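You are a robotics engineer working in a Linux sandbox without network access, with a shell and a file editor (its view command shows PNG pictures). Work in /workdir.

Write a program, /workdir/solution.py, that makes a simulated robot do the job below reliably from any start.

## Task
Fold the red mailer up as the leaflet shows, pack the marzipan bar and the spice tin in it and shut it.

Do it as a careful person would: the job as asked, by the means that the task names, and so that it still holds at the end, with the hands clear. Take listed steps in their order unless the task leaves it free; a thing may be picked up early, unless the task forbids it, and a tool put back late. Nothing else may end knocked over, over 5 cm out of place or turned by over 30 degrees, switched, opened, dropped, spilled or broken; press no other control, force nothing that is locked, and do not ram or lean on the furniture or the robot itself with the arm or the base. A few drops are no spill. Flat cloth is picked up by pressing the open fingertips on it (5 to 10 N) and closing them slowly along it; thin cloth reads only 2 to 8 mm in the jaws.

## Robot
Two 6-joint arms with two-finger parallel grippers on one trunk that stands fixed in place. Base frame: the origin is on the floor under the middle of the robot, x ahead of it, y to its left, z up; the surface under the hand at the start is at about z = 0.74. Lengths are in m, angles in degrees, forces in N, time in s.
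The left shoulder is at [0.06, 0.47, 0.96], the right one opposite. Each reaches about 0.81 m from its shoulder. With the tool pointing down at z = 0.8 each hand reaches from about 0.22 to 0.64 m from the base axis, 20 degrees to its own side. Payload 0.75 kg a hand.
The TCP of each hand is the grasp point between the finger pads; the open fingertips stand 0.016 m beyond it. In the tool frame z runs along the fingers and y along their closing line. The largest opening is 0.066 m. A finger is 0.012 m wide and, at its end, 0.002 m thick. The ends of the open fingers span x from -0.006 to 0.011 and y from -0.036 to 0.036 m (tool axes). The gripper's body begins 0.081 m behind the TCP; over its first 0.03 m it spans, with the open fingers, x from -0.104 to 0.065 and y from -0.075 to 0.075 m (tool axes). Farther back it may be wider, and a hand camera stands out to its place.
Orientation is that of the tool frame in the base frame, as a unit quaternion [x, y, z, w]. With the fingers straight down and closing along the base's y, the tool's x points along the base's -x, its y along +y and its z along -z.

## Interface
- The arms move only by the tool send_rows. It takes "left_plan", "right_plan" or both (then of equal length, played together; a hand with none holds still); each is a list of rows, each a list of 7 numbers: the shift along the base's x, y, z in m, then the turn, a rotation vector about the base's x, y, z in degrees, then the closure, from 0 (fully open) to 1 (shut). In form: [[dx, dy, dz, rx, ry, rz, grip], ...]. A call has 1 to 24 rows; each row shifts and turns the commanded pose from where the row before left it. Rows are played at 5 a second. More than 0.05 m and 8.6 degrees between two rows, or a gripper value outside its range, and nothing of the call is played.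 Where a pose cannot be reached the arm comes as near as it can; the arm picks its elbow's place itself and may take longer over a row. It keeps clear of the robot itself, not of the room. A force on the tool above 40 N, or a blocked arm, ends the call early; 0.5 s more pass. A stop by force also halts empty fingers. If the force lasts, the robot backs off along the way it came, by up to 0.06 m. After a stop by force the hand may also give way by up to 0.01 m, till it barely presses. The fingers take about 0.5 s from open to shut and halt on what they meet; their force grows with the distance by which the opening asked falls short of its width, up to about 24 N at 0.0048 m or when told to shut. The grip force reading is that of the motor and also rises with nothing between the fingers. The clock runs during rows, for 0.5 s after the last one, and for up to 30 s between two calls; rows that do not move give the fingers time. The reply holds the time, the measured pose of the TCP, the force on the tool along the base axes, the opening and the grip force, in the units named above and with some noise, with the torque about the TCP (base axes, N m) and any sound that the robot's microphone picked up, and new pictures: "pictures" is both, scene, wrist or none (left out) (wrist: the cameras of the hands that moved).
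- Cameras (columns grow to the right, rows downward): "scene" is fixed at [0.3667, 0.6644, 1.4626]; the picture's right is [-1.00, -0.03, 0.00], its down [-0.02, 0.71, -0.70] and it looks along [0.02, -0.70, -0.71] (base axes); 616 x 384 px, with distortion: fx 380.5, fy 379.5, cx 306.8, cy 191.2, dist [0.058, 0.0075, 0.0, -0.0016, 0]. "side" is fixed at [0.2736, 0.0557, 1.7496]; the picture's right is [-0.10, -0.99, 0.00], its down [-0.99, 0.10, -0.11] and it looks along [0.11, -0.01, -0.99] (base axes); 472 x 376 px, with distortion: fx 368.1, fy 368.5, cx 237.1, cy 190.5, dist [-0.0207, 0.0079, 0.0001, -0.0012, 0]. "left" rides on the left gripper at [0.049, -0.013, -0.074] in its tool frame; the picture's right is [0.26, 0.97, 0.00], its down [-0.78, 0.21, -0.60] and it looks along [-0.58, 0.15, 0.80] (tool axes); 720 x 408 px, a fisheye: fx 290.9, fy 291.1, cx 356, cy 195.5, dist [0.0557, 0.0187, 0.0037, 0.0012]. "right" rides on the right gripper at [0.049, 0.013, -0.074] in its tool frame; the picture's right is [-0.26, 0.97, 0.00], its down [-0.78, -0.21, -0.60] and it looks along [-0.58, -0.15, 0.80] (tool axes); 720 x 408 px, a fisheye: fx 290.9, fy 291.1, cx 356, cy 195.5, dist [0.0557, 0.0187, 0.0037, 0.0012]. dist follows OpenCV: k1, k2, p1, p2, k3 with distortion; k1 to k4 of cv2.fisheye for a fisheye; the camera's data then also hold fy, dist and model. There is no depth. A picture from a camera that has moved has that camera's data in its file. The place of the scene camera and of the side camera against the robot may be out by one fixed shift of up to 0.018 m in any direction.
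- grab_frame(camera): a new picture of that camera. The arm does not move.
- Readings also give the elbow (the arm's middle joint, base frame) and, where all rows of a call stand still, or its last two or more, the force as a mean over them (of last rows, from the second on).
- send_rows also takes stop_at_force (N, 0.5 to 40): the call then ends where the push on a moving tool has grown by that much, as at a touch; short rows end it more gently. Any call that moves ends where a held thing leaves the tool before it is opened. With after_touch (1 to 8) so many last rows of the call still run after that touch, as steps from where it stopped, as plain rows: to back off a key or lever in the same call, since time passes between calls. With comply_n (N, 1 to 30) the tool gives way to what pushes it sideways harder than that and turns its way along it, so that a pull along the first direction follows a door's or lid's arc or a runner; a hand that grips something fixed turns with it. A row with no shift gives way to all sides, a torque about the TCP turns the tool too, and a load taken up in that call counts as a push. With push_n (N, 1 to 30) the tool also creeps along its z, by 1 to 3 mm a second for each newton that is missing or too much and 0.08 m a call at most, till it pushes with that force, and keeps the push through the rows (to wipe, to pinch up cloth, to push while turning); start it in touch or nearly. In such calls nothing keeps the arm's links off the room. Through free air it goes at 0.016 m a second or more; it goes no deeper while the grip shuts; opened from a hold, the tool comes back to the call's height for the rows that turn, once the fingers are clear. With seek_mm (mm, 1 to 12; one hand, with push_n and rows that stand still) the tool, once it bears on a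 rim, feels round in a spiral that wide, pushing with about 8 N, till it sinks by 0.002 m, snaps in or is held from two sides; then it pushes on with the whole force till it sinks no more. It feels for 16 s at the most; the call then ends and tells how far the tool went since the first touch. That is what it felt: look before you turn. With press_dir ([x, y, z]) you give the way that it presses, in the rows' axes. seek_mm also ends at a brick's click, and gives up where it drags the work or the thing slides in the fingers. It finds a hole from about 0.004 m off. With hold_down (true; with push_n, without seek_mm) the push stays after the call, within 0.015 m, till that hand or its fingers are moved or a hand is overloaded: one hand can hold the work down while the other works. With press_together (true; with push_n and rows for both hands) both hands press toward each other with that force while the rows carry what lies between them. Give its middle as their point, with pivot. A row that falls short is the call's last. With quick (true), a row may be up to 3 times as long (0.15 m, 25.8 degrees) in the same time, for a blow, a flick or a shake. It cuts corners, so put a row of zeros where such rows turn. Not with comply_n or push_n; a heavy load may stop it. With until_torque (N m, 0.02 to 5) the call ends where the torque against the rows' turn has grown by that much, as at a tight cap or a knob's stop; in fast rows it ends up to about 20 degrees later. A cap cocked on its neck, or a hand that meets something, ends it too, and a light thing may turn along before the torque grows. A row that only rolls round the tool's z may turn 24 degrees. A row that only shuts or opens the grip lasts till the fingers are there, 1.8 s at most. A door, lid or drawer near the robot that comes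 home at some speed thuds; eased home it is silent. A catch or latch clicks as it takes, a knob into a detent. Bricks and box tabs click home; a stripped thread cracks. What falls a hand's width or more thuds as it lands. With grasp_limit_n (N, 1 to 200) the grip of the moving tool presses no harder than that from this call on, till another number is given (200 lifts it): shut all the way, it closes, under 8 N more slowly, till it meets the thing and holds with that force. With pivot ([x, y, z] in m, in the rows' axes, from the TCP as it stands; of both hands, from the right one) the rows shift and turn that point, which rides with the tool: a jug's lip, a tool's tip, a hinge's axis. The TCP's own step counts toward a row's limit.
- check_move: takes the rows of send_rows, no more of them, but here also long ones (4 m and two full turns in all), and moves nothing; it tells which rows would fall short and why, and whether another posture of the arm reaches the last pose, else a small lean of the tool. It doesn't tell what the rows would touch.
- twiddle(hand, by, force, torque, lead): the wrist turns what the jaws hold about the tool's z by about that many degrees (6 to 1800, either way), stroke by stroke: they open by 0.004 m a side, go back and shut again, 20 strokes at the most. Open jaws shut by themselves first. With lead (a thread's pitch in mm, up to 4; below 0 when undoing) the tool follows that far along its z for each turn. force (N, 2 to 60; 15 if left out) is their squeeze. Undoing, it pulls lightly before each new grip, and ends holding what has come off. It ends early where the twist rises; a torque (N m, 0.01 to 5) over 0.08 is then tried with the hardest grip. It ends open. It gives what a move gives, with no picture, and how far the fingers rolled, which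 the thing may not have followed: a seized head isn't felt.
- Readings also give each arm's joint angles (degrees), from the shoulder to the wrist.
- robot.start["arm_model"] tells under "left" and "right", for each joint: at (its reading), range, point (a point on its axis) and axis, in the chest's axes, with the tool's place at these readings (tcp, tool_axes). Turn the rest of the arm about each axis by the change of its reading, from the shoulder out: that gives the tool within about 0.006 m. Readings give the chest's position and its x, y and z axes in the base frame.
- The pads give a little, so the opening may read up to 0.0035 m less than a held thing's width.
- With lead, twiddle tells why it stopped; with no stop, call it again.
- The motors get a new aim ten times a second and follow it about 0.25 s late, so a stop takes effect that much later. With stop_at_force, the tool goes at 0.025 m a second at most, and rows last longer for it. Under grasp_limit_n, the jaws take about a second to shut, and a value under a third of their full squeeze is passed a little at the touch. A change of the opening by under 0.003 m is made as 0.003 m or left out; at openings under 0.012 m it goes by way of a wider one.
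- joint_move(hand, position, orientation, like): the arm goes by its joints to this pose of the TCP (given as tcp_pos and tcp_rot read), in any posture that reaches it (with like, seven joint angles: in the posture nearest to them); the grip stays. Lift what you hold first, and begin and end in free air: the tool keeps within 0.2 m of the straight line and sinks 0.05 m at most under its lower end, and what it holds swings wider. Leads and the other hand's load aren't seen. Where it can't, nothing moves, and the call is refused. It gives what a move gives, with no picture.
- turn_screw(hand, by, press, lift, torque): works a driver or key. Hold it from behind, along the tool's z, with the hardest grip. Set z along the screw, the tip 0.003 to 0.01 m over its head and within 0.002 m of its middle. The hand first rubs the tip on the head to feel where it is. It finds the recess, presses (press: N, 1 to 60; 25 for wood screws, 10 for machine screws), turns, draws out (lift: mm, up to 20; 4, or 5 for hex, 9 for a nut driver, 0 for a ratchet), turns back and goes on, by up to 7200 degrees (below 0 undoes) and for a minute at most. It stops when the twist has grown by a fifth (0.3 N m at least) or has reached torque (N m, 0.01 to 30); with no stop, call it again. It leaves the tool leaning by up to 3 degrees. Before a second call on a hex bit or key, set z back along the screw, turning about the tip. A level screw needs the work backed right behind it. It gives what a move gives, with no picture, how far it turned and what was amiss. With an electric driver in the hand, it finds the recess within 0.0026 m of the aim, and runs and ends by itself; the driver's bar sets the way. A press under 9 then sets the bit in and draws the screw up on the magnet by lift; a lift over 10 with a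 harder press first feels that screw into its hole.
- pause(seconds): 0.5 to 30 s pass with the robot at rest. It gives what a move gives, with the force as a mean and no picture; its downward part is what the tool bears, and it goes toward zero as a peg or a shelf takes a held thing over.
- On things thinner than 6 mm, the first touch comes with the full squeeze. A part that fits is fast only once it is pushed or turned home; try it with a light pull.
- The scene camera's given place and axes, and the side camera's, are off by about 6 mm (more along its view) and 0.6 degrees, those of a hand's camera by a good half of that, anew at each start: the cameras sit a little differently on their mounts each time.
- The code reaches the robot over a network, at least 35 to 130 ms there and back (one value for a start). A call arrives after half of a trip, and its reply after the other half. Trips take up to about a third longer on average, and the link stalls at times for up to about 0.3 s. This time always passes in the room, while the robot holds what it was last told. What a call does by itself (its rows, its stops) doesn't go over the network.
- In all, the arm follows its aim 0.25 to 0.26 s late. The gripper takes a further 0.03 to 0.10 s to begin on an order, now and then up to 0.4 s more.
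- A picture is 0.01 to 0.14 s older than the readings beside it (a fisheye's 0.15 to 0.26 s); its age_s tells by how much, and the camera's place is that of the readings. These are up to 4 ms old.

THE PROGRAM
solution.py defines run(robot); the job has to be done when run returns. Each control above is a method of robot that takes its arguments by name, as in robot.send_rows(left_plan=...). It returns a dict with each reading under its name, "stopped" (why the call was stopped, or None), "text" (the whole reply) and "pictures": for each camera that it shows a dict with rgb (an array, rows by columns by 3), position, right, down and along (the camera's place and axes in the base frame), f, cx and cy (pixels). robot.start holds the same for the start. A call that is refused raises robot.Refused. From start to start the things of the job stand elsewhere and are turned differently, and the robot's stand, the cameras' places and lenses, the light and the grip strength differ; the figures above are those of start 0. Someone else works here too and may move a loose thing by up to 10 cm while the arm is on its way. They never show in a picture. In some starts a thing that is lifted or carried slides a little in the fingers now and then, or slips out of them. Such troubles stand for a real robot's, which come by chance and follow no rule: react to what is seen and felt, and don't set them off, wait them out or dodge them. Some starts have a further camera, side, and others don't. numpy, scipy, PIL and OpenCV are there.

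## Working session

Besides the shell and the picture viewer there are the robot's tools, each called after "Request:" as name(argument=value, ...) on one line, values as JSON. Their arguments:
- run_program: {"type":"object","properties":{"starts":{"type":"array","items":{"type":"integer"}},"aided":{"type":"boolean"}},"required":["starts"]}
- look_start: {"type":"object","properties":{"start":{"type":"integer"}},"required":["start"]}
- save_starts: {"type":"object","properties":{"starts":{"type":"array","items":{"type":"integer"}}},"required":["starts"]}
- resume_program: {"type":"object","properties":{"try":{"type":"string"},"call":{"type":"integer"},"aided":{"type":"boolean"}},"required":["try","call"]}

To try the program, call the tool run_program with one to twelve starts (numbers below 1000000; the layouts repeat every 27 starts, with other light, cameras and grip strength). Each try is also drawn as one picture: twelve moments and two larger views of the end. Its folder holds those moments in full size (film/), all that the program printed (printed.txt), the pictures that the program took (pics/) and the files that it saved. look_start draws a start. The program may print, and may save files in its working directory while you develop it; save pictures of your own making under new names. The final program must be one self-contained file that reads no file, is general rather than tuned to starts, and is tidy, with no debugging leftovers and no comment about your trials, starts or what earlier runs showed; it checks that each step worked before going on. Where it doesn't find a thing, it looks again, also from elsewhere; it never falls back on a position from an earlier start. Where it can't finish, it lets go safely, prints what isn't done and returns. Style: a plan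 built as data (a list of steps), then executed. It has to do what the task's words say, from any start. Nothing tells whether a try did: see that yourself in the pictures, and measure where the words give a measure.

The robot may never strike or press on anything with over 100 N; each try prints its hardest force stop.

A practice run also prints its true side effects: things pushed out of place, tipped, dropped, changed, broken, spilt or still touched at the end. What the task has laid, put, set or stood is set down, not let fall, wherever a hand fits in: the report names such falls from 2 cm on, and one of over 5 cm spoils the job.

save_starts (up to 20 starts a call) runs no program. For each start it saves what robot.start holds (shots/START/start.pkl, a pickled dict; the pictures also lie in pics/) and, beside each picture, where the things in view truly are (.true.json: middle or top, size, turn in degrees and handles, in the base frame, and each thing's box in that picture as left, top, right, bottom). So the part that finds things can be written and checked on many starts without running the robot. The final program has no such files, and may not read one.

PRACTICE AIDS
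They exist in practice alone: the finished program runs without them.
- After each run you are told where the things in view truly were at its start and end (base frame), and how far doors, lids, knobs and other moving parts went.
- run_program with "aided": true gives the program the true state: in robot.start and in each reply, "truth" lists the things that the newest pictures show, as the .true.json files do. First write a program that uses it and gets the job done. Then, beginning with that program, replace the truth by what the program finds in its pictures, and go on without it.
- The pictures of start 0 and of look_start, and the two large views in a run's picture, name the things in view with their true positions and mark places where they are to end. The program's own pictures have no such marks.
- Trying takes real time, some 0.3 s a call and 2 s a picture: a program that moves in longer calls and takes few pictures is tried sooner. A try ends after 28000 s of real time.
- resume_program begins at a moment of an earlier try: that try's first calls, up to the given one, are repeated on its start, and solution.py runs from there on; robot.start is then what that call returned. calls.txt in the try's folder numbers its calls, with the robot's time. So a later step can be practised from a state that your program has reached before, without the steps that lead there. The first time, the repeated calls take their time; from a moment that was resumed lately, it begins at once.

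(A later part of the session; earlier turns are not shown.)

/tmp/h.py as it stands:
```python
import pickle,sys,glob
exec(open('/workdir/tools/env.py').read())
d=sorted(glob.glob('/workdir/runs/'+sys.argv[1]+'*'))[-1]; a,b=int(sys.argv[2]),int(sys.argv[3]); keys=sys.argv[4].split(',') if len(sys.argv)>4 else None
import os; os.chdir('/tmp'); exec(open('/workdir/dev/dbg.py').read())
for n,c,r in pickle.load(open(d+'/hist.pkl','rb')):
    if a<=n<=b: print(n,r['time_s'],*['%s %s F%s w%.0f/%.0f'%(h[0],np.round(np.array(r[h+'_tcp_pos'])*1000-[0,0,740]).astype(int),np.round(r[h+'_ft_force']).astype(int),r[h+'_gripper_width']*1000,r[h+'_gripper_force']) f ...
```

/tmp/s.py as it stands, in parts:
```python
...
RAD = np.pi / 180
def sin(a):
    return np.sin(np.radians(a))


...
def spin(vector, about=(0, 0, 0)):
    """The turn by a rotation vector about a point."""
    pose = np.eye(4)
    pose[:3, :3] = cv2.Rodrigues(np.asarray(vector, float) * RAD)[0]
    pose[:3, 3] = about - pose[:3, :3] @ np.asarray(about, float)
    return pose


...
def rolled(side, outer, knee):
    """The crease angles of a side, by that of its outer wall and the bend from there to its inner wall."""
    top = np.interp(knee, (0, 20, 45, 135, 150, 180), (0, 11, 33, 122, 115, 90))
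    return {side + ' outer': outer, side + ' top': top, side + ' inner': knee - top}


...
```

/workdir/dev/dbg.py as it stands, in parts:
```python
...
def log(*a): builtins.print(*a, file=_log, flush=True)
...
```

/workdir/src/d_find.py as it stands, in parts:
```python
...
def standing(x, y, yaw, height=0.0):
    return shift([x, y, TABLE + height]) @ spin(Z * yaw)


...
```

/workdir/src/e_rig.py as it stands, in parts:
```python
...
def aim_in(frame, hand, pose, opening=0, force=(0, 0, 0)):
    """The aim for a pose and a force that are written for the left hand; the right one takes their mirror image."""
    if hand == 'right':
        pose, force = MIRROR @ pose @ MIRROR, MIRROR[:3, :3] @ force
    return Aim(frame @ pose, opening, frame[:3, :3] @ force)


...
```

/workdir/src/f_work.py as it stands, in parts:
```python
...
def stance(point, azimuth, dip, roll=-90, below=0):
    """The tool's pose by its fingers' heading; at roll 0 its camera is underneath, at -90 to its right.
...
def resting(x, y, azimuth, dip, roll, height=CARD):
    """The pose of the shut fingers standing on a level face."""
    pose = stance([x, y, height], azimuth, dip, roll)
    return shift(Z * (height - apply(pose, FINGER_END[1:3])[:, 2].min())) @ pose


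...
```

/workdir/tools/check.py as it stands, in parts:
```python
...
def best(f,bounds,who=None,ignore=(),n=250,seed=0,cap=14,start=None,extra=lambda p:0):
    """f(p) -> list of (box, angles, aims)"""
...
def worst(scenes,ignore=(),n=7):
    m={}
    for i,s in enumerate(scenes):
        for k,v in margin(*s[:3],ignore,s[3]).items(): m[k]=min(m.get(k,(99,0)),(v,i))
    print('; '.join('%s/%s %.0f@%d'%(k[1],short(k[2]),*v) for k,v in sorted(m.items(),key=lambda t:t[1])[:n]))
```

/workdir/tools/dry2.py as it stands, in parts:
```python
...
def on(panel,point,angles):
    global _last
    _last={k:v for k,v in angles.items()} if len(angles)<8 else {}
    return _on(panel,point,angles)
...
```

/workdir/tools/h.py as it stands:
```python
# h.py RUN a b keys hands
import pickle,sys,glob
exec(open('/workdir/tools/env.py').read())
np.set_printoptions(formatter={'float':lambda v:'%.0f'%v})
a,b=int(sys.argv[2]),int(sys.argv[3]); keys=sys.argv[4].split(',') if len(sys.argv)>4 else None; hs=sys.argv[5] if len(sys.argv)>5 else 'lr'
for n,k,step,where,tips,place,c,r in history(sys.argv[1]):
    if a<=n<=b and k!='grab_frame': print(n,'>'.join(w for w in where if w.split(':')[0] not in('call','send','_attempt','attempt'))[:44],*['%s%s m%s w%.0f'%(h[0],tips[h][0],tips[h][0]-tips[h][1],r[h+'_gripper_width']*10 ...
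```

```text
truly, parts that move: red mailer right outer wall turns from 90 (shut) to 0 (open) degrees: -0 at the start, -0.1 to 90.6 on the way, 89.6 at the end; red mailer right wall top turns from 90 (shut) to 0 (open) degrees: 0 at the start, 0 to 95.8 on the way, 91.9 at the end; red mailer left front ear turns from 90 (shut) to 0 (open) degrees: -0 at the start, -12.3 to 167.4 on the way, 89.5 at the end; red mailer left wall top turns from 90 (shut) to 0 (open) degrees: 0 at the start, -14.7 to 98.5 on the way, 93.2 at the end; red mailer right back ear turns from 90 (shut) to 0 (open) degrees: 0 at the start, -10.4 to 162.6 on the way, 89.5 at the end; red mailer left outer wall turns from 90 (shut) to 0 (open) degrees: -0 at the start, -6.3 to 92.1 on the way, 89.6 at the end; red mailer right inner wall turns from 90 (shut) to 0 (open) degrees: 0 at the start, 0 to 114.2 on the way, 87.5 at the end; red mailer left inner wall turns from 90 (shut) to 0 (open) degrees: 0 at the start, -12.4 to 111.6 on the way, 86.1 at the end
roll the left side in and lock it: a move was cut short (stopped in row 2 (left hand): the arm was blocked (hand on something outside); the commanded pose is now the measured one); the mailer cannot be made out
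roll the left side in and lock it: the mailer is not where it was
roll the left side in and lock it: a move was cut short (stopped in row 1 (left hand): the force on the tool passed its limit at 40 N (the readings are from after the stop); the commanded pose is now the measured one)
shut the lid: the lid stands at 81 degrees
shut the lid: the lid stands at 82 degrees
shut the lid: the lid stands at 82 degrees
shut the lid: the lid stands at 82 degrees
shut the lid: the lid stands at 82 degrees
Not done: shut the lid

start 25: the program ran to its end; ended at 1526 s after 791 calls; force stops 0; side effects: none; picture: runs/057_start25/film.png
truly, at the start (base frame, m): red mailer middle [0.363, 0.003, 0.741], turned -63.0 degrees; marzipan bar middle [0.491, 0.295, 0.749], turned -37.0 degrees; red mailer inside top [0.367, 0.005, 0.743], turned -63.0 degrees; spice tin middle [0.363, -0.292, 0.749], turned -152.0 degrees; red mailer right front ear middle [0.34, -0.143, 0.741], turned to -0.0 degrees (shut 90.0, open 0.0); red mailer right wall top middle [0.437, -0.144, 0.741], turned to 0.0 degrees (shut 90.0, open 0.0); red mailer right inner wall middle [0.453, -0.175, 0.741], turned to 0.0 degrees (shut 90.0, open 0.0); red mailer right outer wall middle [0.422, -0.113, 0.741], turned to -0.0 degrees (shut 90.0, open 0.0); red mailer right back ear middle [0.495, -0.065, 0.741], turned to 0.0 degrees (shut 90.0, open 0.0); red mailer left outer wall middle [0.305, 0.12, 0.741], turned to -0.0 degrees (shut 90.0, open 0.0); red mailer front wall middle [0.285, -0.036, 0.741], turned to 0.0 degrees (shut 90.0, open 0.0); red mailer left wall top middle [0.289, 0.151, 0.741], turned to 0.0 degrees (shut 90.0, open 0.0); red mailer left inner wall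 middle [0.274, 0.181, 0.741], turned to 0.0 degrees (shut 90.0, open 0.0); red mailer left back ear middle [0.387, 0.15, 0.741], turned to 0.0 degrees (shut 90.0, open 0.0); red mailer left front ear middle [0.232, 0.072, 0.741], turned to -0.0 degrees (shut 90.0, open 0.0); red mailer left lid wing middle [0.47, 0.18, 0.741], turned to 0.0 degrees (shut 90.0, open 0.0)
truly, at the end (base frame, m): red mailer middle [0.41, 0.005, 0.741], turned -89.0 degrees; marzipan bar middle [0.414, 0.008, 0.77], turned -89.0 degrees; red mailer inside top [0.414, 0.005, 0.743], turned -89.0 degrees; spice tin middle [0.414, 0.004, 0.752], turned -179.0 degrees; red mailer right wall top middle [0.412, -0.091, 0.804], turned to 94.0 degrees (shut 90.0, open 0.0); red mailer left wall top middle [0.407, 0.1, 0.804], turned to 92.8 degrees (shut 90.0, open 0.0); red mailer right outer wall middle [0.412, -0.094, 0.773], turned to 89.6 degrees (shut 90.0, open 0.0); red mailer left outer wall middle [0.407, 0.103, 0.773], turned to 89.6 degrees (shut 90.0, open 0.0); red mailer right back ear middle [0.443, -0.09, 0.771], turned to 89.5 degrees (shut 90.0, open 0.0); red mailer right front ear middle [0.38, -0.091, 0.772], turned to 89.5 degrees (shut 90.0, open 0.0); red mailer right inner wall middle [0.412, -0.087, 0.773], turned to 85.3 degrees (shut 90.0, open 0.0); red mailer left front ear middle [0.376, 0.099, 0.772], turned to 89.8 degrees (shut 90.0, open 0.0); red mailer left inner wall middle [0.408, 0.096, 0.773], turned to 86.5 degrees (shut 90.0, open 0.0); red mailer left back ear middle [0.438, 0.1, 0.771], turned to 89.9 degrees (shut 90.0, open 0.0); red mailer right lid wing middle [0.413, -0.08, 0.779], turned to 95.5 degrees (shut 90.0, open 0.0); red mailer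 left lid wing middle [0.409, 0.091, 0.779], turned to 91.8 degrees (shut 90.0, open 0.0)
truly, parts that move: red mailer right front ear turns from 90 (shut) to 0 (open) degrees: -0 at the start, -12.9 to 160.6 on the way, 89.5 at the end; red mailer right wall top turns from 90 (shut) to 0 (open) degrees: 0 at the start, 0 to 105 on the way, 94 at the end; red mailer right inner wall turns from 90 (shut) to 0 (open) degrees: 0 at the start, -0.1 to 111 on the way, 85.3 at the end; red mailer right outer wall turns from 90 (shut) to 0 (open) degrees: -0 at the start, -0.1 to 90.6 on the way, 89.6 at the end; red mailer right back ear turns from 90 (shut) to 0 (open) degrees: 0 at the start, -9.5 to 162.7 on the way, 89.5 at the end; red mailer left outer wall turns from 90 (shut) to 0 (open) degrees: -0 at the start, -0.1 to 90.4 on the way, 89.6 at the end; red mailer front wall turns from 90 (shut) to 0 (open) degrees: 0 at the start, 0 to 141.1 on the way, 89.2 at the end; red mailer left wall top turns from 90 (shut) to 0 (open) degrees: 0 at the start, 0 to 99.7 on the way, 92.8 at the end
pack the marzipan bar: the fingers have lost their hold
pack the marzipan bar: a move was cut short (stopped (left hand): the arm was blocked (hand on the robot's body); the commanded pose is now the measured one)
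The mailer is folded, packed and shut.

start 26: the program ran to its end; ended at 1590 s after 711 calls; force stops 0; side effects: none; picture: runs/057_start26/film.png
truly, at the start (base frame, m): red mailer middle [0.323, 0.055, 0.741], turned -115.0 degrees; marzipan bar middle [0.284, 0.278, 0.749], turned 22.0 degrees; red mailer inside top [0.327, 0.053, 0.743], turned -115.0 degrees; spice tin middle [0.494, -0.297, 0.749], turned 164.0 degrees; red mailer right back ear middle [0.351, -0.09, 0.741], turned to 0.0 degrees (shut 90.0, open 0.0); red mailer right wall top middle [0.253, -0.094, 0.741], turned to 0.0 degrees (shut 90.0, open 0.0); red mailer right inner wall middle [0.239, -0.125, 0.741], turned to 0.0 degrees (shut 90.0, open 0.0); red mailer right outer wall middle [0.268, -0.063, 0.741], turned to -0.0 degrees (shut 90.0, open 0.0); red mailer right lid wing middle [0.435, -0.119, 0.741], turned to 0.0 degrees (shut 90.0, open 0.0); red mailer back wall middle [0.403, 0.018, 0.741], turned to -0.0 degrees (shut 90.0, open 0.0); red mailer right front ear middle [0.194, -0.017, 0.741], turned to -0.0 degrees (shut 90.0, open 0.0); red mailer left front ear middle [0.296, 0.201, 0.741], turned to -0.0 degrees (shut 90.0, open 0.0); red mailer lid middle [0.481, -0.019, 0.741], turned to -0.0 degrees (shut 90.0, open 0.0); red mailer left outer wall middle [0.379, 0.173, 0.741], turned to -0.0 degrees (shut 90.0, open 0.0); red mailer left wall top middle [0.394, 0.204, 0.741], turned to 0.0 degrees (shut 90.0, open 0.0); red mailer front wall middle [0.244, 0.092, 0.741], turned to 0.0 degrees (shut 90.0, open 0.0)
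truly, at the end (base frame, m): red mailer middle [0.442, -0.054, 0.798], turned -134.0 degrees; marzipan bar middle [0.299, 0.38, 0.749], turned -89.0 degrees; red mailer inside top [0.443, -0.055, 0.794], turned -134.0 degrees; spice tin middle [0.308, -0.371, 0.749], turned 91.0 degrees; red mailer right inner wall middle [0.405, -0.196, 0.801], turned to 54.9 degrees (shut 90.0, open 0.0); red mailer right wall top middle [0.372, -0.19, 0.8], turned to 31.1 degrees (shut 90.0, open 0.0); red mailer right lid wing middle [0.451, -0.217, 0.742], turned to 0.5 degrees (shut 90.0, open 0.0); red mailer right front ear middle [0.398, -0.144, 0.836], turned to 88.0 degrees (shut 90.0, open 0.0); red mailer right outer wall middle [0.372, -0.156, 0.799], turned to 42.1 degrees (shut 90.0, open 0.0); red mailer right back ear middle [0.398, -0.145, 0.767], turned to 87.0 degrees (shut 90.0, open 0.0); red mailer front wall middle [0.462, -0.073, 0.86], turned to 81.4 degrees (shut 90.0, open 0.0); red mailer lid middle [0.528, -0.138, 0.742], turned to 0.2 degrees (shut 90.0, open 0.0); red mailer tuck flap middle [0.587, -0.196, 0.742], turned to -0.3 degrees (shut 90.0, open 0.0); red mailer back wall middle [0.466, -0.078, 0.741], turned to 87.3 degrees (shut 90.0, open 0.0); red mailer left inner wall middle [0.582, 0.087, 0.798], turned to 0.8 degrees (shut 90.0, open 0.0); red mailer left wall top middle [0.558, 0.064, 0.798], turned to 0.8 degrees (shut 90.0, open 0.0)
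truly, parts that move: red mailer right back ear turns from 90 (shut) to 0 (open) degrees: 0 at the start, -8 to 160.2 on the way, 87 at the end; red mailer right wall top turns from 90 (shut) to 0 (open) degrees: 0 at the start, 0 to 86.1 on the way, 31.1 at the end; red mailer right inner wall turns from 90 (shut) to 0 (open) degrees: 0 at the start, -0.1 to 114.6 on the way, 54.9 at the end; red mailer right outer wall turns from 90 (shut) to 0 (open) degrees: -0 at the start, -0 to 92.6 on the way, 42.1 at the end; red mailer right lid wing turns from 90 (shut) to 0 (open) degrees: 0 at the start, 0 to 0.7 on the way, 0.5 at the end; red mailer back wall turns from 90 (shut) to 0 (open) degrees: -0 at the start, -0 to 145.1 on the way, 87.3 at the end; red mailer right front ear turns from 90 (shut) to 0 (open) degrees: -0 at the start, -14.5 to 161.8 on the way, 88 at the end; red mailer left front ear turns from 90 (shut) to 0 (open) degrees: -0 at the start, -14.5 to 169.9 on the way, 97.9 at the end
bend the right side at its top: a finger has not come down on the spot to be held
roll the right side in and lock it: the side's tabs have not clicked home
roll the right side in and lock it: the side's tabs have not clicked home
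roll the right side in and lock it: the side's tabs have not clicked home; the mailer cannot be made out
roll the right side in and lock it: the mailer is not where it was; the mailer cannot be made out
roll the right side in and lock it: the mailer is not where it was; the mailer cannot be made out
Not done: roll the right side in and lock it, lift the left side, bend the left side at its top, roll the left side in and lock it, pack the spice tin, pack the marzipan bar, fold the left wing in, fold the right wing in, bend the tuck flap, shut the lid

start 27: the program ran to its end; ended at 1556 s after 667 calls; force stops 0; side effects: none; picture: runs/057_start27/film.png
truly, at the start (base frame, m): red mailer middle [0.317, 0.01, 0.741], turned -112.0 degrees; marzipan bar middle [0.408, 0.322, 0.749], turned -23.0 degrees; red mailer inside top [0.321, 0.008, 0.743], turned -112.0 degrees; spice tin middle [0.473, -0.269, 0.749], turned -147.0 degrees; red mailer right back ear middle [0.352, -0.134, 0.741], turned to 0.0 degrees (shut 90.0, open 0.0); red mailer right outer wall middle [0.268, -0.11, 0.741], turned to -0.0 degrees (shut 90.0, open 0.0); red mailer right wall top middle [0.254, -0.143, 0.741], turned to 0.0 degrees (shut 90.0, open 0.0); red mailer back wall middle [0.399, -0.024, 0.741], turned to -0.0 degrees (shut 90.0, open 0.0); red mailer right lid wing middle [0.437, -0.159, 0.741], turned to 0.0 degrees (shut 90.0, open 0.0); red mailer right inner wall middle [0.241, -0.174, 0.741], turned to 0.0 degrees (shut 90.0, open 0.0); red mailer left front ear middle [0.283, 0.154, 0.741], turned to -0.0 degrees (shut 90.0, open 0.0); red mailer left outer wall middle [0.367, 0.13, 0.741], turned to -0.0 degrees (shut 90.0, open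 0.0); red mailer left wall top middle [0.38, 0.162, 0.741], turned to 0.0 degrees (shut 90.0, open 0.0); red mailer left inner wall middle [0.393, 0.194, 0.741], turned to 0.0 degrees (shut 90.0, open 0.0); red mailer lid middle [0.479, -0.057, 0.741], turned to -0.0 degrees (shut 90.0, open 0.0); red mailer right front ear middle [0.191, -0.068, 0.741], turned to -0.0 degrees (shut 90.0, open 0.0)
truly, at the end (base frame, m): red mailer middle [0.548, 0.174, 0.8], turned -7.0 degrees; marzipan bar middle [0.295, 0.379, 0.749], turned -89.0 degrees; red mailer inside top [0.549, 0.176, 0.796], turned -7.0 degrees; spice tin middle [0.303, -0.374, 0.749], turned -91.0 degrees; red mailer left front ear middle [0.457, 0.217, 0.829], turned to 86.8 degrees (shut 90.0, open 0.0); red mailer left inner wall middle [0.38, 0.255, 0.797], turned to 0.4 degrees (shut 90.0, open 0.0); red mailer left wall top middle [0.398, 0.226, 0.798], turned to 23.1 degrees (shut 90.0, open 0.0); red mailer left lid wing middle [0.455, 0.302, 0.755], turned to 21.3 degrees (shut 90.0, open 0.0); red mailer left outer wall middle [0.425, 0.205, 0.799], turned to 28.0 degrees (shut 90.0, open 0.0); red mailer left back ear middle [0.46, 0.214, 0.767], turned to 95.6 degrees (shut 90.0, open 0.0); red mailer front wall middle [0.552, 0.208, 0.854], turned to 91.2 degrees (shut 90.0, open 0.0); red mailer lid middle [0.563, 0.289, 0.747], turned to 6.2 degrees (shut 90.0, open 0.0); red mailer tuck flap middle [0.574, 0.371, 0.754], turned to 0.5 degrees (shut 90.0, open 0.0); red mailer back wall middle [0.552, 0.204, 0.743], turned to 91.0 degrees (shut 90.0, open 0.0); red mailer right wall top middle [0.651, 0.225, 0.798], turned to 81.8 degrees (shut 90.0, open 0.0); red mailer right front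 ear middle [0.646, 0.193, 0.83], turned to 89.5 degrees (shut 90.0, open 0.0)
truly, parts that move: red mailer right back ear turns from 90 (shut) to 0 (open) degrees: 0 at the start, -12 to 161.3 on the way, 89.5 at the end; red mailer right outer wall turns from 90 (shut) to 0 (open) degrees: -0 at the start, -0 to 90.4 on the way, 89.6 at the end; red mailer right wall top turns from 90 (shut) to 0 (open) degrees: 0 at the start, 0 to 105.5 on the way, 81.8 at the end; red mailer back wall turns from 90 (shut) to 0 (open) degrees: -0 at the start, -0 to 147.2 on the way, 91 at the end; red mailer right lid wing turns from 90 (shut) to 0 (open) degrees: 0 at the start, 0 to 1.5 on the way, 1.3 at the end; red mailer right inner wall turns from 90 (shut) to 0 (open) degrees: 0 at the start, 0 to 112.1 on the way, 97.5 at the end; red mailer left front ear turns from 90 (shut) to 0 (open) degrees: -0 at the start, -12.2 to 167.2 on the way, 86.8 at the end; red mailer left outer wall turns from 90 (shut) to 0 (open) degrees: -0 at the start, -0.1 to 69 on the way, 28 at the end
bend the right side at its top: a finger has not come down on the spot to be held
bend the left side at its top: the left top stands at 15 degrees
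bend the left side at its top: the mailer cannot be made out
bend the left side at its top: the mailer is not where it was; the mailer cannot be made out
bend the left side at its top: the mailer is not where it was; the mailer cannot be made out
bend the left side at its top: the mailer is not where it was; the mailer cannot be made out
Not done: bend the left side at its top, roll the left side in and lock it, pack the spice tin, pack the marzipan bar, fold the left wing in, fold the right wing in, bend the tuck flap, shut the lid

start 28: the program ran to its end; ended at 1632 s after 847 calls; force stops 0; side effects: none; picture: runs/057_start28/film.png
truly, at the start (base frame, m): red mailer middle [0.327, 0.06, 0.741], turned -57.0 degrees; marzipan bar middle [0.321, 0.303, 0.749], turned 7.0 degrees; red mailer inside top [0.331, 0.062, 0.743], turned -57.0 degrees; spice tin middle [0.476, -0.29, 0.749], turned -137.0 degrees; red mailer right inner wall middle [0.437, -0.106, 0.741], turned to 0.0 degrees (shut 90.0, open 0.0); red mailer right wall top middle [0.418, -0.078, 0.741], turned to 0.0 degrees (shut 90.0, open 0.0); red mailer right outer wall middle [0.399, -0.049, 0.741], turned to -0.0 degrees (shut 90.0, open 0.0); red mailer right front ear middle [0.321, -0.088, 0.741], turned to -0.0 degrees (shut 90.0, open 0.0); red mailer right back ear middle [0.466, 0.008, 0.741], turned to 0.0 degrees (shut 90.0, open 0.0); red mailer front wall middle [0.254, 0.011, 0.741], turned to 0.0 degrees (shut 90.0, open 0.0); red mailer back wall middle [0.401, 0.108, 0.741], turned to -0.0 degrees (shut 90.0, open 0.0); red mailer right lid wing middle [0.534, 0.064, 0.741], turned to 0.0 degrees (shut 90.0, open 0.0); red mailer left back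 ear middle [0.333, 0.208, 0.741], turned to 0.0 degrees (shut 90.0, open 0.0); red mailer left outer wall middle [0.256, 0.168, 0.741], turned to -0.0 degrees (shut 90.0, open 0.0); red mailer left wall top middle [0.236, 0.197, 0.741], turned to 0.0 degrees (shut 90.0, open 0.0); red mailer left inner wall middle [0.218, 0.226, 0.741], turned to 0.0 degrees (shut 90.0, open 0.0)
truly, at the end (base frame, m): red mailer middle [0.338, 0.005, 0.795], turned -98.0 degrees; marzipan bar middle [0.291, 0.373, 0.749], turned -90.0 degrees; red mailer inside top [0.341, 0.005, 0.792], turned -98.0 degrees; spice tin middle [0.296, -0.377, 0.749], turned -90.0 degrees; red mailer left inner wall middle [0.369, 0.202, 0.797], turned to 0.8 degrees (shut 90.0, open 0.0); red mailer left wall top middle [0.363, 0.168, 0.796], turned to 1.0 degrees (shut 90.0, open 0.0); red mailer right wall top middle [0.368, -0.138, 0.811], turned to 41.1 degrees (shut 90.0, open 0.0); red mailer left outer wall middle [0.357, 0.134, 0.796], turned to 0.9 degrees (shut 90.0, open 0.0); red mailer right inner wall middle [0.384, -0.111, 0.815], turned to 71.9 degrees (shut 90.0, open 0.0); red mailer right outer wall middle [0.345, -0.115, 0.803], turned to 50.7 degrees (shut 90.0, open 0.0); red mailer left front ear middle [0.372, 0.095, 0.839], turned to 93.5 degrees (shut 90.0, open 0.0); red mailer right front ear middle [0.345, -0.093, 0.839], turned to 87.8 degrees (shut 90.0, open 0.0); red mailer right lid wing middle [0.457, -0.123, 0.742], turned to 0.3 degrees (shut 90.0, open 0.0); red mailer right back ear middle [0.371, -0.097, 0.767], turned to 85.9 degrees (shut 90.0, open 0.0); red mailer left back ear middle [0.398, 0.09, 0.767], turned to 95.9 degrees (shut 90.0, open 0.0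); red mailer left lid wing middle [0.488, 0.095, 0.747], turned to 11.6 degrees (shut 90.0, open 0.0)
truly, parts that move: red mailer right inner wall turns from 90 (shut) to 0 (open) degrees: 0 at the start, -0.6 to 124.6 on the way, 71.9 at the end; red mailer right wall top turns from 90 (shut) to 0 (open) degrees: 0 at the start, 0 to 113.7 on the way, 41.1 at the end; red mailer right outer wall turns from 90 (shut) to 0 (open) degrees: -0 at the start, -0.1 to 94 on the way, 50.7 at the end; red mailer right front ear turns from 90 (shut) to 0 (open) degrees: -0 at the start, -20.1 to 162.7 on the way, 87.8 at the end; red mailer right back ear turns from 90 (shut) to 0 (open) degrees: 0 at the start, -8.4 to 166.5 on the way, 85.9 at the end; red mailer front wall turns from 90 (shut) to 0 (open) degrees: 0 at the start, 0 to 143.7 on the way, 83.2 at the end; red mailer back wall turns from 90 (shut) to 0 (open) degrees: -0 at the start, -0 to 145.3 on the way, 82.2 at the end; red mailer right lid wing turns from 90 (shut) to 0 (open) degrees: 0 at the start, 0 to 0.5 on the way, 0.3 at the end
bend the right side at its top: a finger has not come down on the spot to be held
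roll the right side in and lock it: the fingers have lost their hold
roll the right side in and lock it: the side's tabs have not clicked home
roll the right side in and lock it: the side's tabs have not clicked home
roll the right side in and lock it: the side's tabs have not clicked home
roll the right side in and lock it: the side's tabs have not clicked home; the mailer cannot be made out
Not done: roll the right side in and lock it, lift the left side, bend the left side at its top, roll the left side in and lock it, pack the spice tin, pack the marzipan bar, fold the left wing in, fold the right wing in, bend the tuck flap, shut the lid

start 29: the program ran to its end; ended at 1431 s after 761 calls; force stops 0; side effects: none; picture: runs/057_start29/film.png
truly, at the start (base frame, m): red mailer middle [0.359, -0.001, 0.741], turned -89.0 degrees; marzipan bar middle [0.412, 0.305, 0.749], turned 13.0 degrees; red mailer inside top [0.363, -0.001, 0.743], turned -89.0 degrees; spice tin middle [0.264, -0.357, 0.749], turned 166.0 degrees; red mailer left wall top middle [0.356, 0.164, 0.741], turned to 0.0 degrees (shut 90.0, open 0.0); red mailer left inner wall middle [0.356, 0.198, 0.741], turned to 0.0 degrees (shut 90.0, open 0.0); red mailer left outer wall middle [0.357, 0.129, 0.741], turned to -0.0 degrees (shut 90.0, open 0.0); red mailer left back ear middle [0.444, 0.12, 0.741], turned to 0.0 degrees (shut 90.0, open 0.0); red mailer right outer wall middle [0.361, -0.131, 0.741], turned to -0.0 degrees (shut 90.0, open 0.0); red mailer left front ear middle [0.27, 0.117, 0.741], turned to -0.0 degrees (shut 90.0, open 0.0); red mailer right wall top middle [0.361, -0.166, 0.741], turned to 0.0 degrees (shut 90.0, open 0.0);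 red mailer right front ear middle [0.274, -0.122, 0.741], turned to -0.0 degrees (shut 90.0, open 0.0); red mailer right inner wall middle [0.362, -0.2, 0.741], turned to 0.0 degrees (shut 90.0, open 0.0); red mailer right back ear middle [0.447, -0.12, 0.741], turned to 0.0 degrees (shut 90.0, open 0.0); red mailer left lid wing middle [0.532, 0.112, 0.741], turned to 0.0 degrees (shut 90.0, open 0.0); red mailer front wall middle [0.271, -0.003, 0.741], turned to 0.0 degrees (shut 90.0, open 0.0)
truly, at the end (base frame, m): red mailer middle [0.407, -0.001, 0.741], turned -96.0 degrees; marzipan bar middle [0.414, 0.004, 0.77], turned 84.0 degrees; red mailer inside top [0.411, -0.002, 0.743], turned -96.0 degrees; spice tin middle [0.409, -0.004, 0.752], turned -4.0 degrees; red mailer left wall top middle [0.416, 0.094, 0.805], turned to 84.1 degrees (shut 90.0, open 0.0); red mailer right wall top middle [0.398, -0.096, 0.804], turned to 94.1 degrees (shut 90.0, open 0.0); red mailer left outer wall middle [0.417, 0.097, 0.773], turned to 89.6 degrees (shut 90.0, open 0.0); red mailer right outer wall middle [0.397, -0.099, 0.773], turned to 89.6 degrees (shut 90.0, open 0.0); red mailer left front ear middle [0.385, 0.097, 0.772], turned to 89.5 degrees (shut 90.0, open 0.0); red mailer left inner wall middle [0.416, 0.09, 0.774], turned to 95.2 degrees (shut 90.0, open 0.0); red mailer left back ear middle [0.447, 0.09, 0.771], turned to 89.5 degrees (shut 90.0, open 0.0); red mailer right front ear middle [0.366, -0.093, 0.772], turned to 89.5 degrees (shut 90.0, open 0.0); red mailer right back ear middle [0.428, -0.099, 0.771], turned to 89.5 degrees (shut 90.0, open 0.0); red mailer right inner wall middle [0.398, -0.092, 0.773], turned to 85.2 degrees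 (shut 90.0, open 0.0); red mailer left lid wing middle [0.416, 0.084, 0.779], turned to 92.9 degrees (shut 90.0, open 0.0); red mailer right lid wing middle [0.4, -0.086, 0.779], turned to 94.1 degrees (shut 90.0, open 0.0)
truly, parts that move: red mailer left wall top turns from 90 (shut) to 0 (open) degrees: 0 at the start, 0 to 105.9 on the way, 84.1 at the end; red mailer left inner wall turns from 90 (shut) to 0 (open) degrees: 0 at the start, -0.1 to 111.6 on the way, 95.2 at the end; red mailer left outer wall turns from 90 (shut) to 0 (open) degrees: -0 at the start, -0.1 to 90.4 on the way, 89.6 at the end; red mailer left back ear turns from 90 (shut) to 0 (open) degrees: 0 at the start, -20.5 to 164.7 on the way, 89.5 at the end; red mailer right outer wall turns from 90 (shut) to 0 (open) degrees: -0 at the start, -0 to 91 on the way, 89.6 at the end; red mailer left front ear turns from 90 (shut) to 0 (open) degrees: -0 at the start, -16.2 to 164.7 on the way, 89.5 at the end; red mailer right wall top turns from 90 (shut) to 0 (open) degrees: 0 at the start, 0 to 107.4 on the way, 94.1 at the end; red mailer right front ear turns from 90 (shut) to 0 (open) degrees: -0 at the start, -16.2 to 159.4 on the way, 89.5 at the end
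bend the right side at its top: a finger has not come down on the spot to be held
The mailer is folded, packed and shut.
```

```bash
cd /workdir && cp -r src backup/src_ctx11a && for s in 22 25; do grep -A3 "^STEP 13" runs/057_start$s/log.txt | head -4 | cut -c1-170; n=$(grep -m1 "^STEP 13" runs/057_start$s/log.txt | sed 's/.*call \([0-9]*\).*/\1/'); python3 tools/h.py 057_$s $((n+1)) $((n+24)) Lfe,Lbe,Lo,Lt,Li lr | cut -c1-190 | sed 's/>follow:[0-9]*//; s/>drive:[0-9]*//; s/bend_knee://; s/ w0//g'; done
```

```text
STEP 13 bend the left side at its top call 469 t 863.4
    fit False 59 649 [489.4 112.6 -13.4]
    fit False 59 649 [489.4 112.6 -13.4]
    fit False 76 429 [504.5 117.8 -12.7]
470 1471>approach:1956>swing:1017 l[-15 262 84] m[-0 1 12] r[-78 -10 113] m[-59 -71 9] (402,2,741 y-3 t0) Lfe=96.3 Lt=19.1 Li=3.9
471 1471>approach:1956>swing:1017 l[-14 261 72] m[1 -0 1] r[-21 61 105] m[-1 0 1] (402,2,741 y-3 t0) Lfe=96.3 Lbe=94.9 Lo=18.5 Lt=19.1 Li=3.9
474 1472 l[-16 211 31] m[-1 0 -1] r[-20 61 105] m[-1 0 1] (402,2,741 y-3 t0) Lfe=96.3 Lbe=94.9 Lo=18.5 Lt=19.1 Li=3.9
475 1473 l[-16 211 31] m[-1 0 -1] r[-8 105 42] m[3 3 12] (402,5,763 y-3 t13) Lfe=84.1 Lbe=94.9 Lo=21.0 Lt=23.1 Li=5.1
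476 1474>settle:1057 l[-15 211 31] m[-0 0 -1] r[-14 101 26] m[-3 -2 -4] (402,9,741 y-2 t0) Lfe=81.2 Lbe=94.9 Lo=17.3 Lt=19.0 Li=3.7
477 1474>settle:1057 l[-15 211 31] m[-0 0 -1] r[-11 104 31] m[-0 1 1] (402,10,741 y-2 t0) Lfe=81.2 Lbe=94.9 Lo=17.3 Lt=19.0 Li=3.7
478 1474>settle:1057 l[-15 211 31] m[-0 0 -1] r[-11 101 27] m[-1 -1 -3] (402,10,741 y-2 t0) Lfe=81.2 Lbe=94.9 Lo=17.3 Lt=19.0 Li=3.7
479 1475>hold:1130>press_down:1952>pre l[-15 211 31] m[0 0 -1] r[-9 108 4] m[-0 -2 -1] (402,13,741 y-2 t0) Lfe=80.7 Lbe=94.9 Lo=17.0 Lt=19.1 Li=3.7
480 1478 l[-14 202 44] m[1 1 0] r[-9 108 4] m[-0 -2 -1] (402,13,741 y-2 t0) Lfe=81.0 Lbe=94.9 Lo=21.4 Lt=22.5 Li=4.8
481 1478 l[-15 192 55] m[-0 -0 -0] r[-9 107 4] m[-0 -3 -1] (402,13,741 y-2 t0) Lfe=81.3 Lbe=94.9 Lo=25.5 Lt=26.2 Li=6.2
482 1478 l[-12 179 63] m[-1 1 -2] r[-9 107 4] m[0 -3 -1] (402,13,741 y-2 t0) Lfe=81.7 Lbe=94.9 Lo=30.5 Lt=29.4 Li=7.6
483 1478 l[-7 166 71] m[1 2 -0] r[-8 107 4] m[1 -3 -1] (402,13,741 y-2 t0) Lfe=82.5 Lbe=94.9 Lo=38.8 Lt=33.8 Li=8.4
484 1478 l[-1 154 72] m[2 4 0] r[-8 107 4] m[1 -3 -1] (402,13,741 y-2 t0) Lfe=83.2 Lbe=94.9 Lo=46.8 Lt=36.2 Li=8.5
485 1478 l[6 146 68] m[6 9 -1] r[-8 107 4] m[1 -3 -2] (402,13,741 y-2 t0) Lfe=84.3 Lbe=94.9 Lo=58.3 Lt=23.5 Li=-0.3
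486 1478 l[7 132 65] m[7 8 7] r[-7 105 4] m[2 -5 -2] (402,13,741 y-2 t0) Lfe=86.0 Lbe=94.9 Lo=70.3 Lt=9.7 Li=-8.8
487 1478 l[8 132 63] m[8 8 5] r[-7 105 4] m[2 -5 -2] (402,13,741 y-2 t0) Lfe=86.0 Lbe=94.9 Lo=70.0 Lt=8.1 Li=-6.2
488 1479 l[8 131 63] m[8 7 5] r[-7 105 4] m[2 -5 -2] (402,13,741 y-2 t0) Lfe=86.0 Lbe=94.9 Lo=70.4 Lt=7.9 Li=-6.2
489 1481 l[-25 184 54] m[-25 -25 -17] r[-33 122 6] m[-24 12 1] (388,44,743 y4 t2) Lfe=85.2 Lbe=94.8 Lo=48.7 Lt=22.6 Li=2.9
490 1482>release:1150>lift_off:1136>fo l[-7 203 66] m[-7 -6 -5] r[-19 119 19] m[-10 9 8] (403,58,753 y2 t6) Lfe=85.2 Lbe=94.7 Lo=38.6 Lt=27.0 Li=2.5
491 1482>release:1151 l[-2 209 68] m[-2 1 -3] r[-19 62 102] m[1 1 -2] (414,67,752 y4 t5) Lfe=85.2 Lbe=94.6 Lo=42.9 Lt=25.0 Li=2.3
492 survey:1940>survey:1235>look_from:1214>swing l[-5 165 189] m[0 -0 -1] w66 r[-3 -166 189] m[2 -1 -1] w66 (477,52,840 y42 t74) Lfe=85.2 Lbe=94.6 Lo=47.5 Lt=19.3 Li=1.5
STEP 13 bend the left side at its top call 486 t 917.6
    pressed 496 ('r', array([-4.2, 2.2, -1.3]))
  survey 513 place [410.5 4.4 1.4] err [0.5 -1.6 -0.6] t0 F=88/? B=89/? Lfe=81/79 Lbe=89/86 Lo=17/17 Lt=59/51 Li=-3/4
STEP 14 roll the left side in and lock it call 513 t 969.5
487 1471>approach:1956>swing:1017 l[-18 260 82] m[-3 -1 10] r[-76 -3 115] m[-57 -64 12] (412,-2,741 y0 t0) Lfe=93.4 Lt=21.1 Li=3.5
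488 1471>approach:1956>swing:1017 l[-16 259 71] m[-1 -1 -2] r[-20 63 107] m[-1 2 3] (412,-2,741 y0 t0) Lfe=93.4 Lbe=95.5 Lo=16.9 Lt=21.1 Li=3.5
491 1472 l[-16 211 32] m[-1 0 -0] r[-20 63 107] m[-1 2 3] (412,-2,741 y0 t0) Lfe=93.4 Lbe=95.5 Lo=16.9 Lt=21.1 Li=3.5
492 1473 l[-15 211 32] m[-0 0 -0] r[-5 106 43] m[5 3 12] (412,-1,756 y0 t8) Lfe=82.8 Lbe=95.5 Lo=15.7 Lt=24.9 Li=4.5
493 1474>settle:1057 l[-15 211 32] m[0 -0 -0] r[-8 103 30] m[3 0 -0] (415,3,742 y5 t0) Lfe=82.4 Lbe=95.4 Lo=15.2 Lt=21.3 Li=3.5
494 1474>settle:1057 l[-15 211 32] m[0 -0 -0] r[-17 101 21] m[-7 -1 -9] (412,5,741 y6 t0) Lfe=82.4 Lbe=95.4 Lo=15.0 Lt=21.0 Li=3.4
495 1474>settle:1057 l[-15 211 32] m[0 -0 -0] r[-14 102 27] m[-3 -1 -3] (412,5,741 y6 t0) Lfe=82.4 Lbe=95.4 Lo=15.0 Lt=21.0 Li=3.4
496 1475>hold:1130>press_down:1952>pre l[-14 211 32] m[1 -0 -0] r[-13 112 4] m[-4 2 -1] (412,8,741 y3 t0) Lfe=75.3 Lbe=86.4 Lo=14.7 Lt=21.3 Li=3.6
497 1478 l[-15 201 46] m[0 1 -0] r[-13 112 4] m[-4 2 -1] (412,8,741 y3 t0) Lfe=75.5 Lbe=86.4 Lo=19.0 Lt=26.2 Li=5.1
498 1478 l[-13 188 57] m[1 1 -1] r[-13 112 4] m[-4 2 -1] (412,8,741 y3 t0) Lfe=75.9 Lbe=86.4 Lo=22.3 Lt=32.5 Li=7.5
499 1478 l[-10 176 68] m[-0 2 0] r[-13 112 4] m[-4 2 -1] (412,8,741 y3 t0) Lfe=77.0 Lbe=86.4 Lo=30.3 Lt=34.4 Li=7.6
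500 1478 l[-4 161 73] m[3 2 1] r[-13 112 4] m[-4 2 -1] (412,8,741 y3 t0) Lfe=77.6 Lbe=86.4 Lo=34.2 Lt=46.6 Li=11.8
501 1478 l[3 153 71] m[5 7 -0] r[-14 111 4] m[-5 1 -1] (412,8,741 y3 t0) Lfe=77.5 Lbe=86.4 Lo=34.2 Lt=58.9 Li=12.6
502 1478 l[18 155 64] m[18 22 -1] r[-13 112 4] m[-4 2 -1] (412,8,741 y3 t0) Lfe=77.5 Lbe=86.4 Lo=34.1 Lt=66.1 Li=5.4
503 1478 l[20 147 56] m[20 23 -2] r[-13 111 4] m[-4 1 -1] (410,6,741 y2 t0) Lfe=76.0 Lbe=86.4 Lo=27.0 Lt=90.0 Li=6.6
504 1479 l[20 146 56] m[20 22 -2] r[-13 111 4] m[-4 1 -1] (410,6,741 y2 t0) Lfe=76.0 Lbe=86.4 Lo=26.8 Lt=92.0 Li=5.5
505 1481 l[2 209 71] m[2 0 -0] r[-13 111 4] m[-4 1 -1] (410,6,742 y2 t0) Lfe=75.2 Lbe=86.4 Lo=17.2 Lt=51.3 Li=3.6
506 1482>release:1150>lift_off:1136>fo l[2 209 71] m[2 1 -0] r[-13 109 10] m[-4 -1 -1] (410,6,741 y2 t0) Lfe=75.8 Lbe=86.4 Lo=17.0 Lt=51.2 Li=3.6
507 1482>release:1151 l[1 209 71] m[1 1 0] r[-20 63 103] m[-0 2 -1] (410,6,741 y2 t0) Lfe=78.8 Lbe=86.4 Lo=17.0 Lt=51.2 Li=3.6
508 survey:1940>survey:1235>look_from:1214>swing l[-2 166 190] m[3 1 -0] w66 r[-7 -165 190] m[-2 -0 0] w66 (410,6,741 y2 t0) Lfe=78.8 Lbe=86.4 Lo=17.0 Lt=51.2 Li=3.6
```

```bash
cd /workdir && cat > tools/step.sh <<'EOF'
#!/bin/sh
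# step.sh RUN_START STEP count keys hands [nth] [skip]
cd /workdir; d=runs/$(echo $1 | sed 's/_/_start/'); n=$(grep "^STEP $2 " $d/log.txt | sed -n "${6:-1}p" | sed 's/.*call \([0-9]*\).*/\1/')
grep -B1 "^STEP $2 .*call $n " $d/log.txt | head -1 | cut -c1-170
python3 tools/h.py $1 $((n+1+${7:-0})) $((n+$3)) $4 $5 | grep -v "survey\|settle" | sed -E 's/ [a-z_]+:[0-9]+>(follow|drive):[0-9]+/ \1/; s/ [a-z_]+:[0-9]+>([a-z_]+):[^ ]*/ \1/; s/ w0//g; s/\.[0-9]//g' | cut -c1-170
EOF
chmod +x tools/step.sh; tools/step.sh 057_26 11 22 F,B,Rfe,Rbe,Ro,Rt,Ri r 1 6;  tools/step.sh 057_29 11 22 F,B,Rfe,Rbe,Ro,Rt,Ri r 1 6; tools/step.sh 057_19 14 22 Lfe,Lbe,Lo,Lt,Li l 1 6
```

```text
  survey 463 place [414.2 1.2 -2.0] err [-0.8 -6.8 -1.0] t0 F=85/? B=87/? Ro=7/7 Rt=33/41 Ri=11/3
471 drive r[-8 -195 39] m[0 1 0] w66 (415,7,741 y-1 t0) F=84 B=85 Rfe=77 Rbe=88 Ro=7 Rt=40 Ri=2
472 drive r[-9 -181 40] m[-1 -2 1] w66 (415,7,741 y-1 t0) F=84 B=85 Rfe=77 Rbe=88 Ro=7 Rt=40 Ri=2
473 drive r[-9 -162 38] m[-1 1 -1] w66 (415,7,741 y-1 t0) F=84 B=85 Rfe=77 Rbe=88 Ro=7 Rt=40 Ri=2
474 drive r[-9 -147 39] m[-1 -0 0] w66 (415,7,741 y-1 t0) F=84 B=85 Rfe=77 Rbe=88 Ro=7 Rt=40 Ri=2
475 drive r[-5 -144 38] m[3 -3 -1] w66 (415,7,741 y-1 t0) F=84 B=85 Rfe=77 Rbe=88 Ro=7 Rt=40 Ri=2
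476 drive r[-3 -138 45] m[5 -8 -4] w55 (416,7,741 y-1 t0) F=84 B=85 Rfe=77 Rbe=88 Ro=21 Rt=40 Ri=2
477 drive r[-1 -134 53] m[7 -7 1] w52 (417,7,741 y-1 t0) F=84 B=85 Rfe=77 Rbe=88 Ro=31 Rt=40 Ri=2
478 drive r[-1 -110 75] m[7 3 12] w51 (417,7,741 y0 t0) F=82 B=85 Rfe=83 Rbe=88 Ro=61 Rt=29 Ri=2
479 drive r[-12 -105 64] m[-4 3 -3] w54 (417,7,741 y0 t0) F=82 B=85 Rfe=83 Rbe=88 Ro=59 Rt=33 Ri=2
480 drive r[-11 -94 66] m[-3 -1 -6] w54 (417,7,741 y0 t0) F=82 B=85 Rfe=85 Rbe=88 Ro=70 Rt=27 Ri=1
481 drive r[-11 -88 69] m[-3 -1 -4] w54 (417,7,741 y0 t0) F=82 B=85 Rfe=87 Rbe=88 Ro=77 Rt=21 Ri=0
482 drive r[-8 -77 73] m[0 1 1] w55 (417,7,741 y0 t0) F=82 B=85 Rfe=89 Rbe=89 Ro=88 Rt=17 Ri=-0
483 drive r[-7 -73 68] m[1 2 5] w55 (417,7,741 y0 t0) F=82 B=85 Rfe=89 Rbe=89 Ro=90 Rt=26 Ri=1
484 drive r[-8 -72 58] m[0 1 1] w54 (417,7,741 y0 t0) F=82 B=85 Rfe=90 Rbe=91 Ro=89 Rt=31 Ri=1
485 drive r[-6 -74 45] m[2 1 1] w50 (417,7,741 y0 t0) F=82 B=85 Rfe=90 Rbe=91 Ro=88 Rt=32 Ri=2
  survey 433 place [403.7 -0.0 -2.9] err [3.7 -0.0 0.1] t0 F=81/? B=87/? Ro=10/9 Rt=63/60 Ri=1/3
443 drive r[-9 -197 39] m[-1 -1 -0] w66 (400,0,741 y-3 t0) F=81 B=85 Rfe=75 Rbe=94 Ro=10 Rt=61 Ri=3
444 drive r[-8 -180 39] m[-0 -1 0] w66 (400,0,741 y-3 t0) F=81 B=85 Rfe=75 Rbe=94 Ro=17 Rt=69 Ri=3
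445 drive r[-8 -163 38] m[-0 0 -1] w66 (400,0,741 y-3 t0) F=81 B=85 Rfe=75 Rbe=94 Ro=20 Rt=84 Ri=5
446 drive r[-7 -147 39] m[1 -1 0] w66 (400,0,741 y-3 t0) F=81 B=85 Rfe=75 Rbe=94 Ro=26 Rt=94 Ri=6
447 drive r[-7 -141 39] m[1 -1 0] w66 (400,0,741 y-3 t0) F=81 B=85 Rfe=75 Rbe=94 Ro=29 Rt=97 Ri=7
448 drive r[-8 -129 47] m[-0 1 -1] w54 (400,0,741 y-3 t0) F=81 B=85 Rfe=75 Rbe=94 Ro=31 Rt=101 Ri=8
449 drive r[-8 -127 51] m[-0 -1 -1] w52 (400,0,741 y-3 t0) F=81 B=85 Rfe=75 Rbe=94 Ro=34 Rt=98 Ri=7
450 drive r[-8 -114 63] m[-0 -1 0] w52 (400,0,741 y-3 t0) F=81 B=85 Rfe=80 Rbe=94 Ro=52 Rt=85 Ri=6
451 drive r[-9 -109 67] m[-1 -0 -0] w52 (400,0,741 y-3 t0) F=81 B=85 Rfe=81 Rbe=94 Ro=58 Rt=81 Ri=6
452 drive r[-8 -93 72] m[-0 -1 0] w55 (400,0,741 y-3 t0) F=81 B=85 Rfe=85 Rbe=94 Ro=73 Rt=71 Ri=4
453 drive r[-8 -87 73] m[-0 0 1] w55 (400,0,741 y-3 t0) F=81 B=85 Rfe=87 Rbe=94 Ro=79 Rt=65 Ri=4
454 drive r[-8 -77 72] m[0 0 0] w55 (400,0,741 y-3 t0) F=81 B=85 Rfe=89 Rbe=94 Ro=89 Rt=62 Ri=3
455 drive r[-6 -73 65] m[2 2 2] w55 (400,0,741 y-3 t0) F=81 B=85 Rfe=94 Rbe=99 Ro=90 Rt=71 Ri=9
  survey 533 place [411.6 1.2 0.6] err [4.6 4.2 0.6] t0 F=88/? B=89/? Lfe=87/78 Lbe=96/92 Lo=24/24 Lt=30/34 Li=6/1
542 drive l[-8 196 38] m[0 2 -1] w66 (407,-3,741 y0 t0) Lfe=78 Lo=25 Lt=35 Li=1
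543 drive l[-8 176 38] m[0 -0 -1] w66 (407,-3,741 y0 t0) Lfe=81 Lbe=92 Lo=34 Lt=43 Li=3
544 drive l[-5 161 39] m[3 2 -0] w66 (407,-3,741 y0 t0) Lfe=84 Lbe=92 Lo=47 Lt=41 Li=1
545 drive l[-6 145 40] m[2 5 1] w66 (407,-4,741 y0 t0) Lfe=86 Lbe=92 Lo=66 Lt=14 Li=-7
546 drive l[-7 132 45] m[1 2 -3] w54 (407,-4,741 y0 t0) Lfe=88 Lbe=92 Lo=77 Lt=-7 Li=-7
547 drive l[-7 129 50] m[1 2 -2] w50 (407,-4,742 y0 t1) Lfe=88 Lbe=92 Lo=78 Lt=-8 Li=-7
548 drive l[-6 116 59] m[2 3 -3] w50 (407,-3,745 y0 t2) Lfe=89 Lbe=92 Lo=89 Lt=-15 Li=-9
549 drive l[-4 115 63] m[4 7 -3] w51 (408,-4,747 y0 t3) Lfe=90 Lbe=92 Lo=90 Lt=-15 Li=-8
550 drive l[5 107 71] m[13 14 -0] w52 (414,-5,750 y-3 t5) Lfe=134 Lbe=104 Lo=91 Lt=12 Li=-10
551 drive l[10 106 71] m[18 18 -2] w53 (417,-6,750 y-4 t5) Lfe=151 Lbe=111 Lo=92 Lt=14 Li=-12
552 drive l[20 105 69] m[28 28 -3] w52 (423,-10,747 y-7 t4) Lfe=152 Lbe=111 Lo=92 Lt=15 Li=-13
553 drive l[13 91 63] m[21 16 0] w53 (419,-32,741 y-5 t0) Lfe=147 Lbe=118 Lo=92 Lt=17 Li=-10
554 drive l[12 84 66] m[20 11 9] w52 (419,-37,741 y-5 t0) Lfe=155 Lbe=125 Lo=92 Lt=31 Li=-12
555 drive l[1 63 61] m[9 -12 17] w48 (419,-38,741 y-4 t0) Lfe=137 Lbe=117 Lo=91 Lt=84 Li=10
```

```bash
cd /workdir && cat > /tmp/k.py <<'EOF'
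def scenes(p):
    x,y,az,dip,roll,bx,baz,broll=p; out=[]
    for walls,place in (((68,71),(413,10,0)),((88,88),(413,10,0))):
        A={'back':walls[0],'front':walls[1],'left back ear':96,'left front ear':96,'right back ear':96,'right front ear':96,'left wing':14}
        B=standing(*place); T=B@spin(-X*12,[0,98.3,0])
        H=aim_in(B,'right',resting(x,-y,az,dip,roll))
        for box,o,k,d in ((B,0,25,43),(T,12,80,43),(T,12,135,48),(B,0,135,48)):
            pt=on('left inner',[bx,168+45,-1.5],rolled('left',0,k))
            out.append((box,dict(A,**rolled('left',o,k)),{'right':H,'left':aim_in(B,'left',stance(pt,baz,d,broll))},None))
    return out
ig=(('tip','left inner'),('tip','left outer'),('fin','left outer'),('tip','left top'))
def extra(p): return -5*max(0,abs(sin(p[4]))-np.tan(p[3]*RAD)+0.05)*10-abs(p[5]-p[0])/10
for seed,st in ((0,[-45,138,-25,46,0,-35,-90,-90]),(1,[-45,138,-25,46,90,-35,-90,-90]),(2,[-45,138,-25,40,180,-35,-90,-90]),(3,[-45,138,-25,46,-90,-35,-90,-90])):
    r0=st[4]
    b=best(scenes,[(-48,-25),(125,146),(-45,0),(30,60),(r0-45,r0+45),(-42,-10),(-110,-80),(-120,-60)],ignore=ig,n=90,seed=seed,start=st,extra=extra); worst(scenes(b),ig)
EOF
time python3 tools/dry2.py "$(cat /tmp/k.py)"
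```

```text
[-48, 131, -24, 40, -23, -37, -90, -65] -12.9 -1.3 (1, ('r', 'base-', 'front'))
base-/front -1@1; fing-/Lin -1@0; fing-/front -1@1; fing-/Lfrea -1@1; fing+/Lin -1@0; / -1@2; joints/ 0@0
[-48, 135, -32, 46, 80, -42, -86, -88] -13.0 -3.3 (2, ('hands', '', ''))
/ -3@2; fing-/front -1@1; fing-/Lfrea -1@1; fing+/Lin -1@0; eye/front -1@1; base-/front -1@1; fing-/Lin -1@0
[-48, 128, -28, 47, 204, -40, -87, -76] -12.4 -1.4 (0, ('r', 'fing+', 'left front ear'))
fing+/Lfrea -1@0; fing+/front -1@1; fing-/Lin -1@0; fing+/Lin -1@0; / -1@2; base+/front -1@1; rail/front -0@1
[-43, 125, -31, 47, -78, -42, -85, -79] -13.8 -3.6 (2, ('hands', '', ''))
/ -4@2; fing+/Lfrea -1@5; fing+/front -1@1; fing-/Lfrea -1@1; fing-/front -1@0; fing-/Lin -1@0; base+/front -1@5
real	1m14.731s
user	1m14.820s
sys	0m0.067s
```

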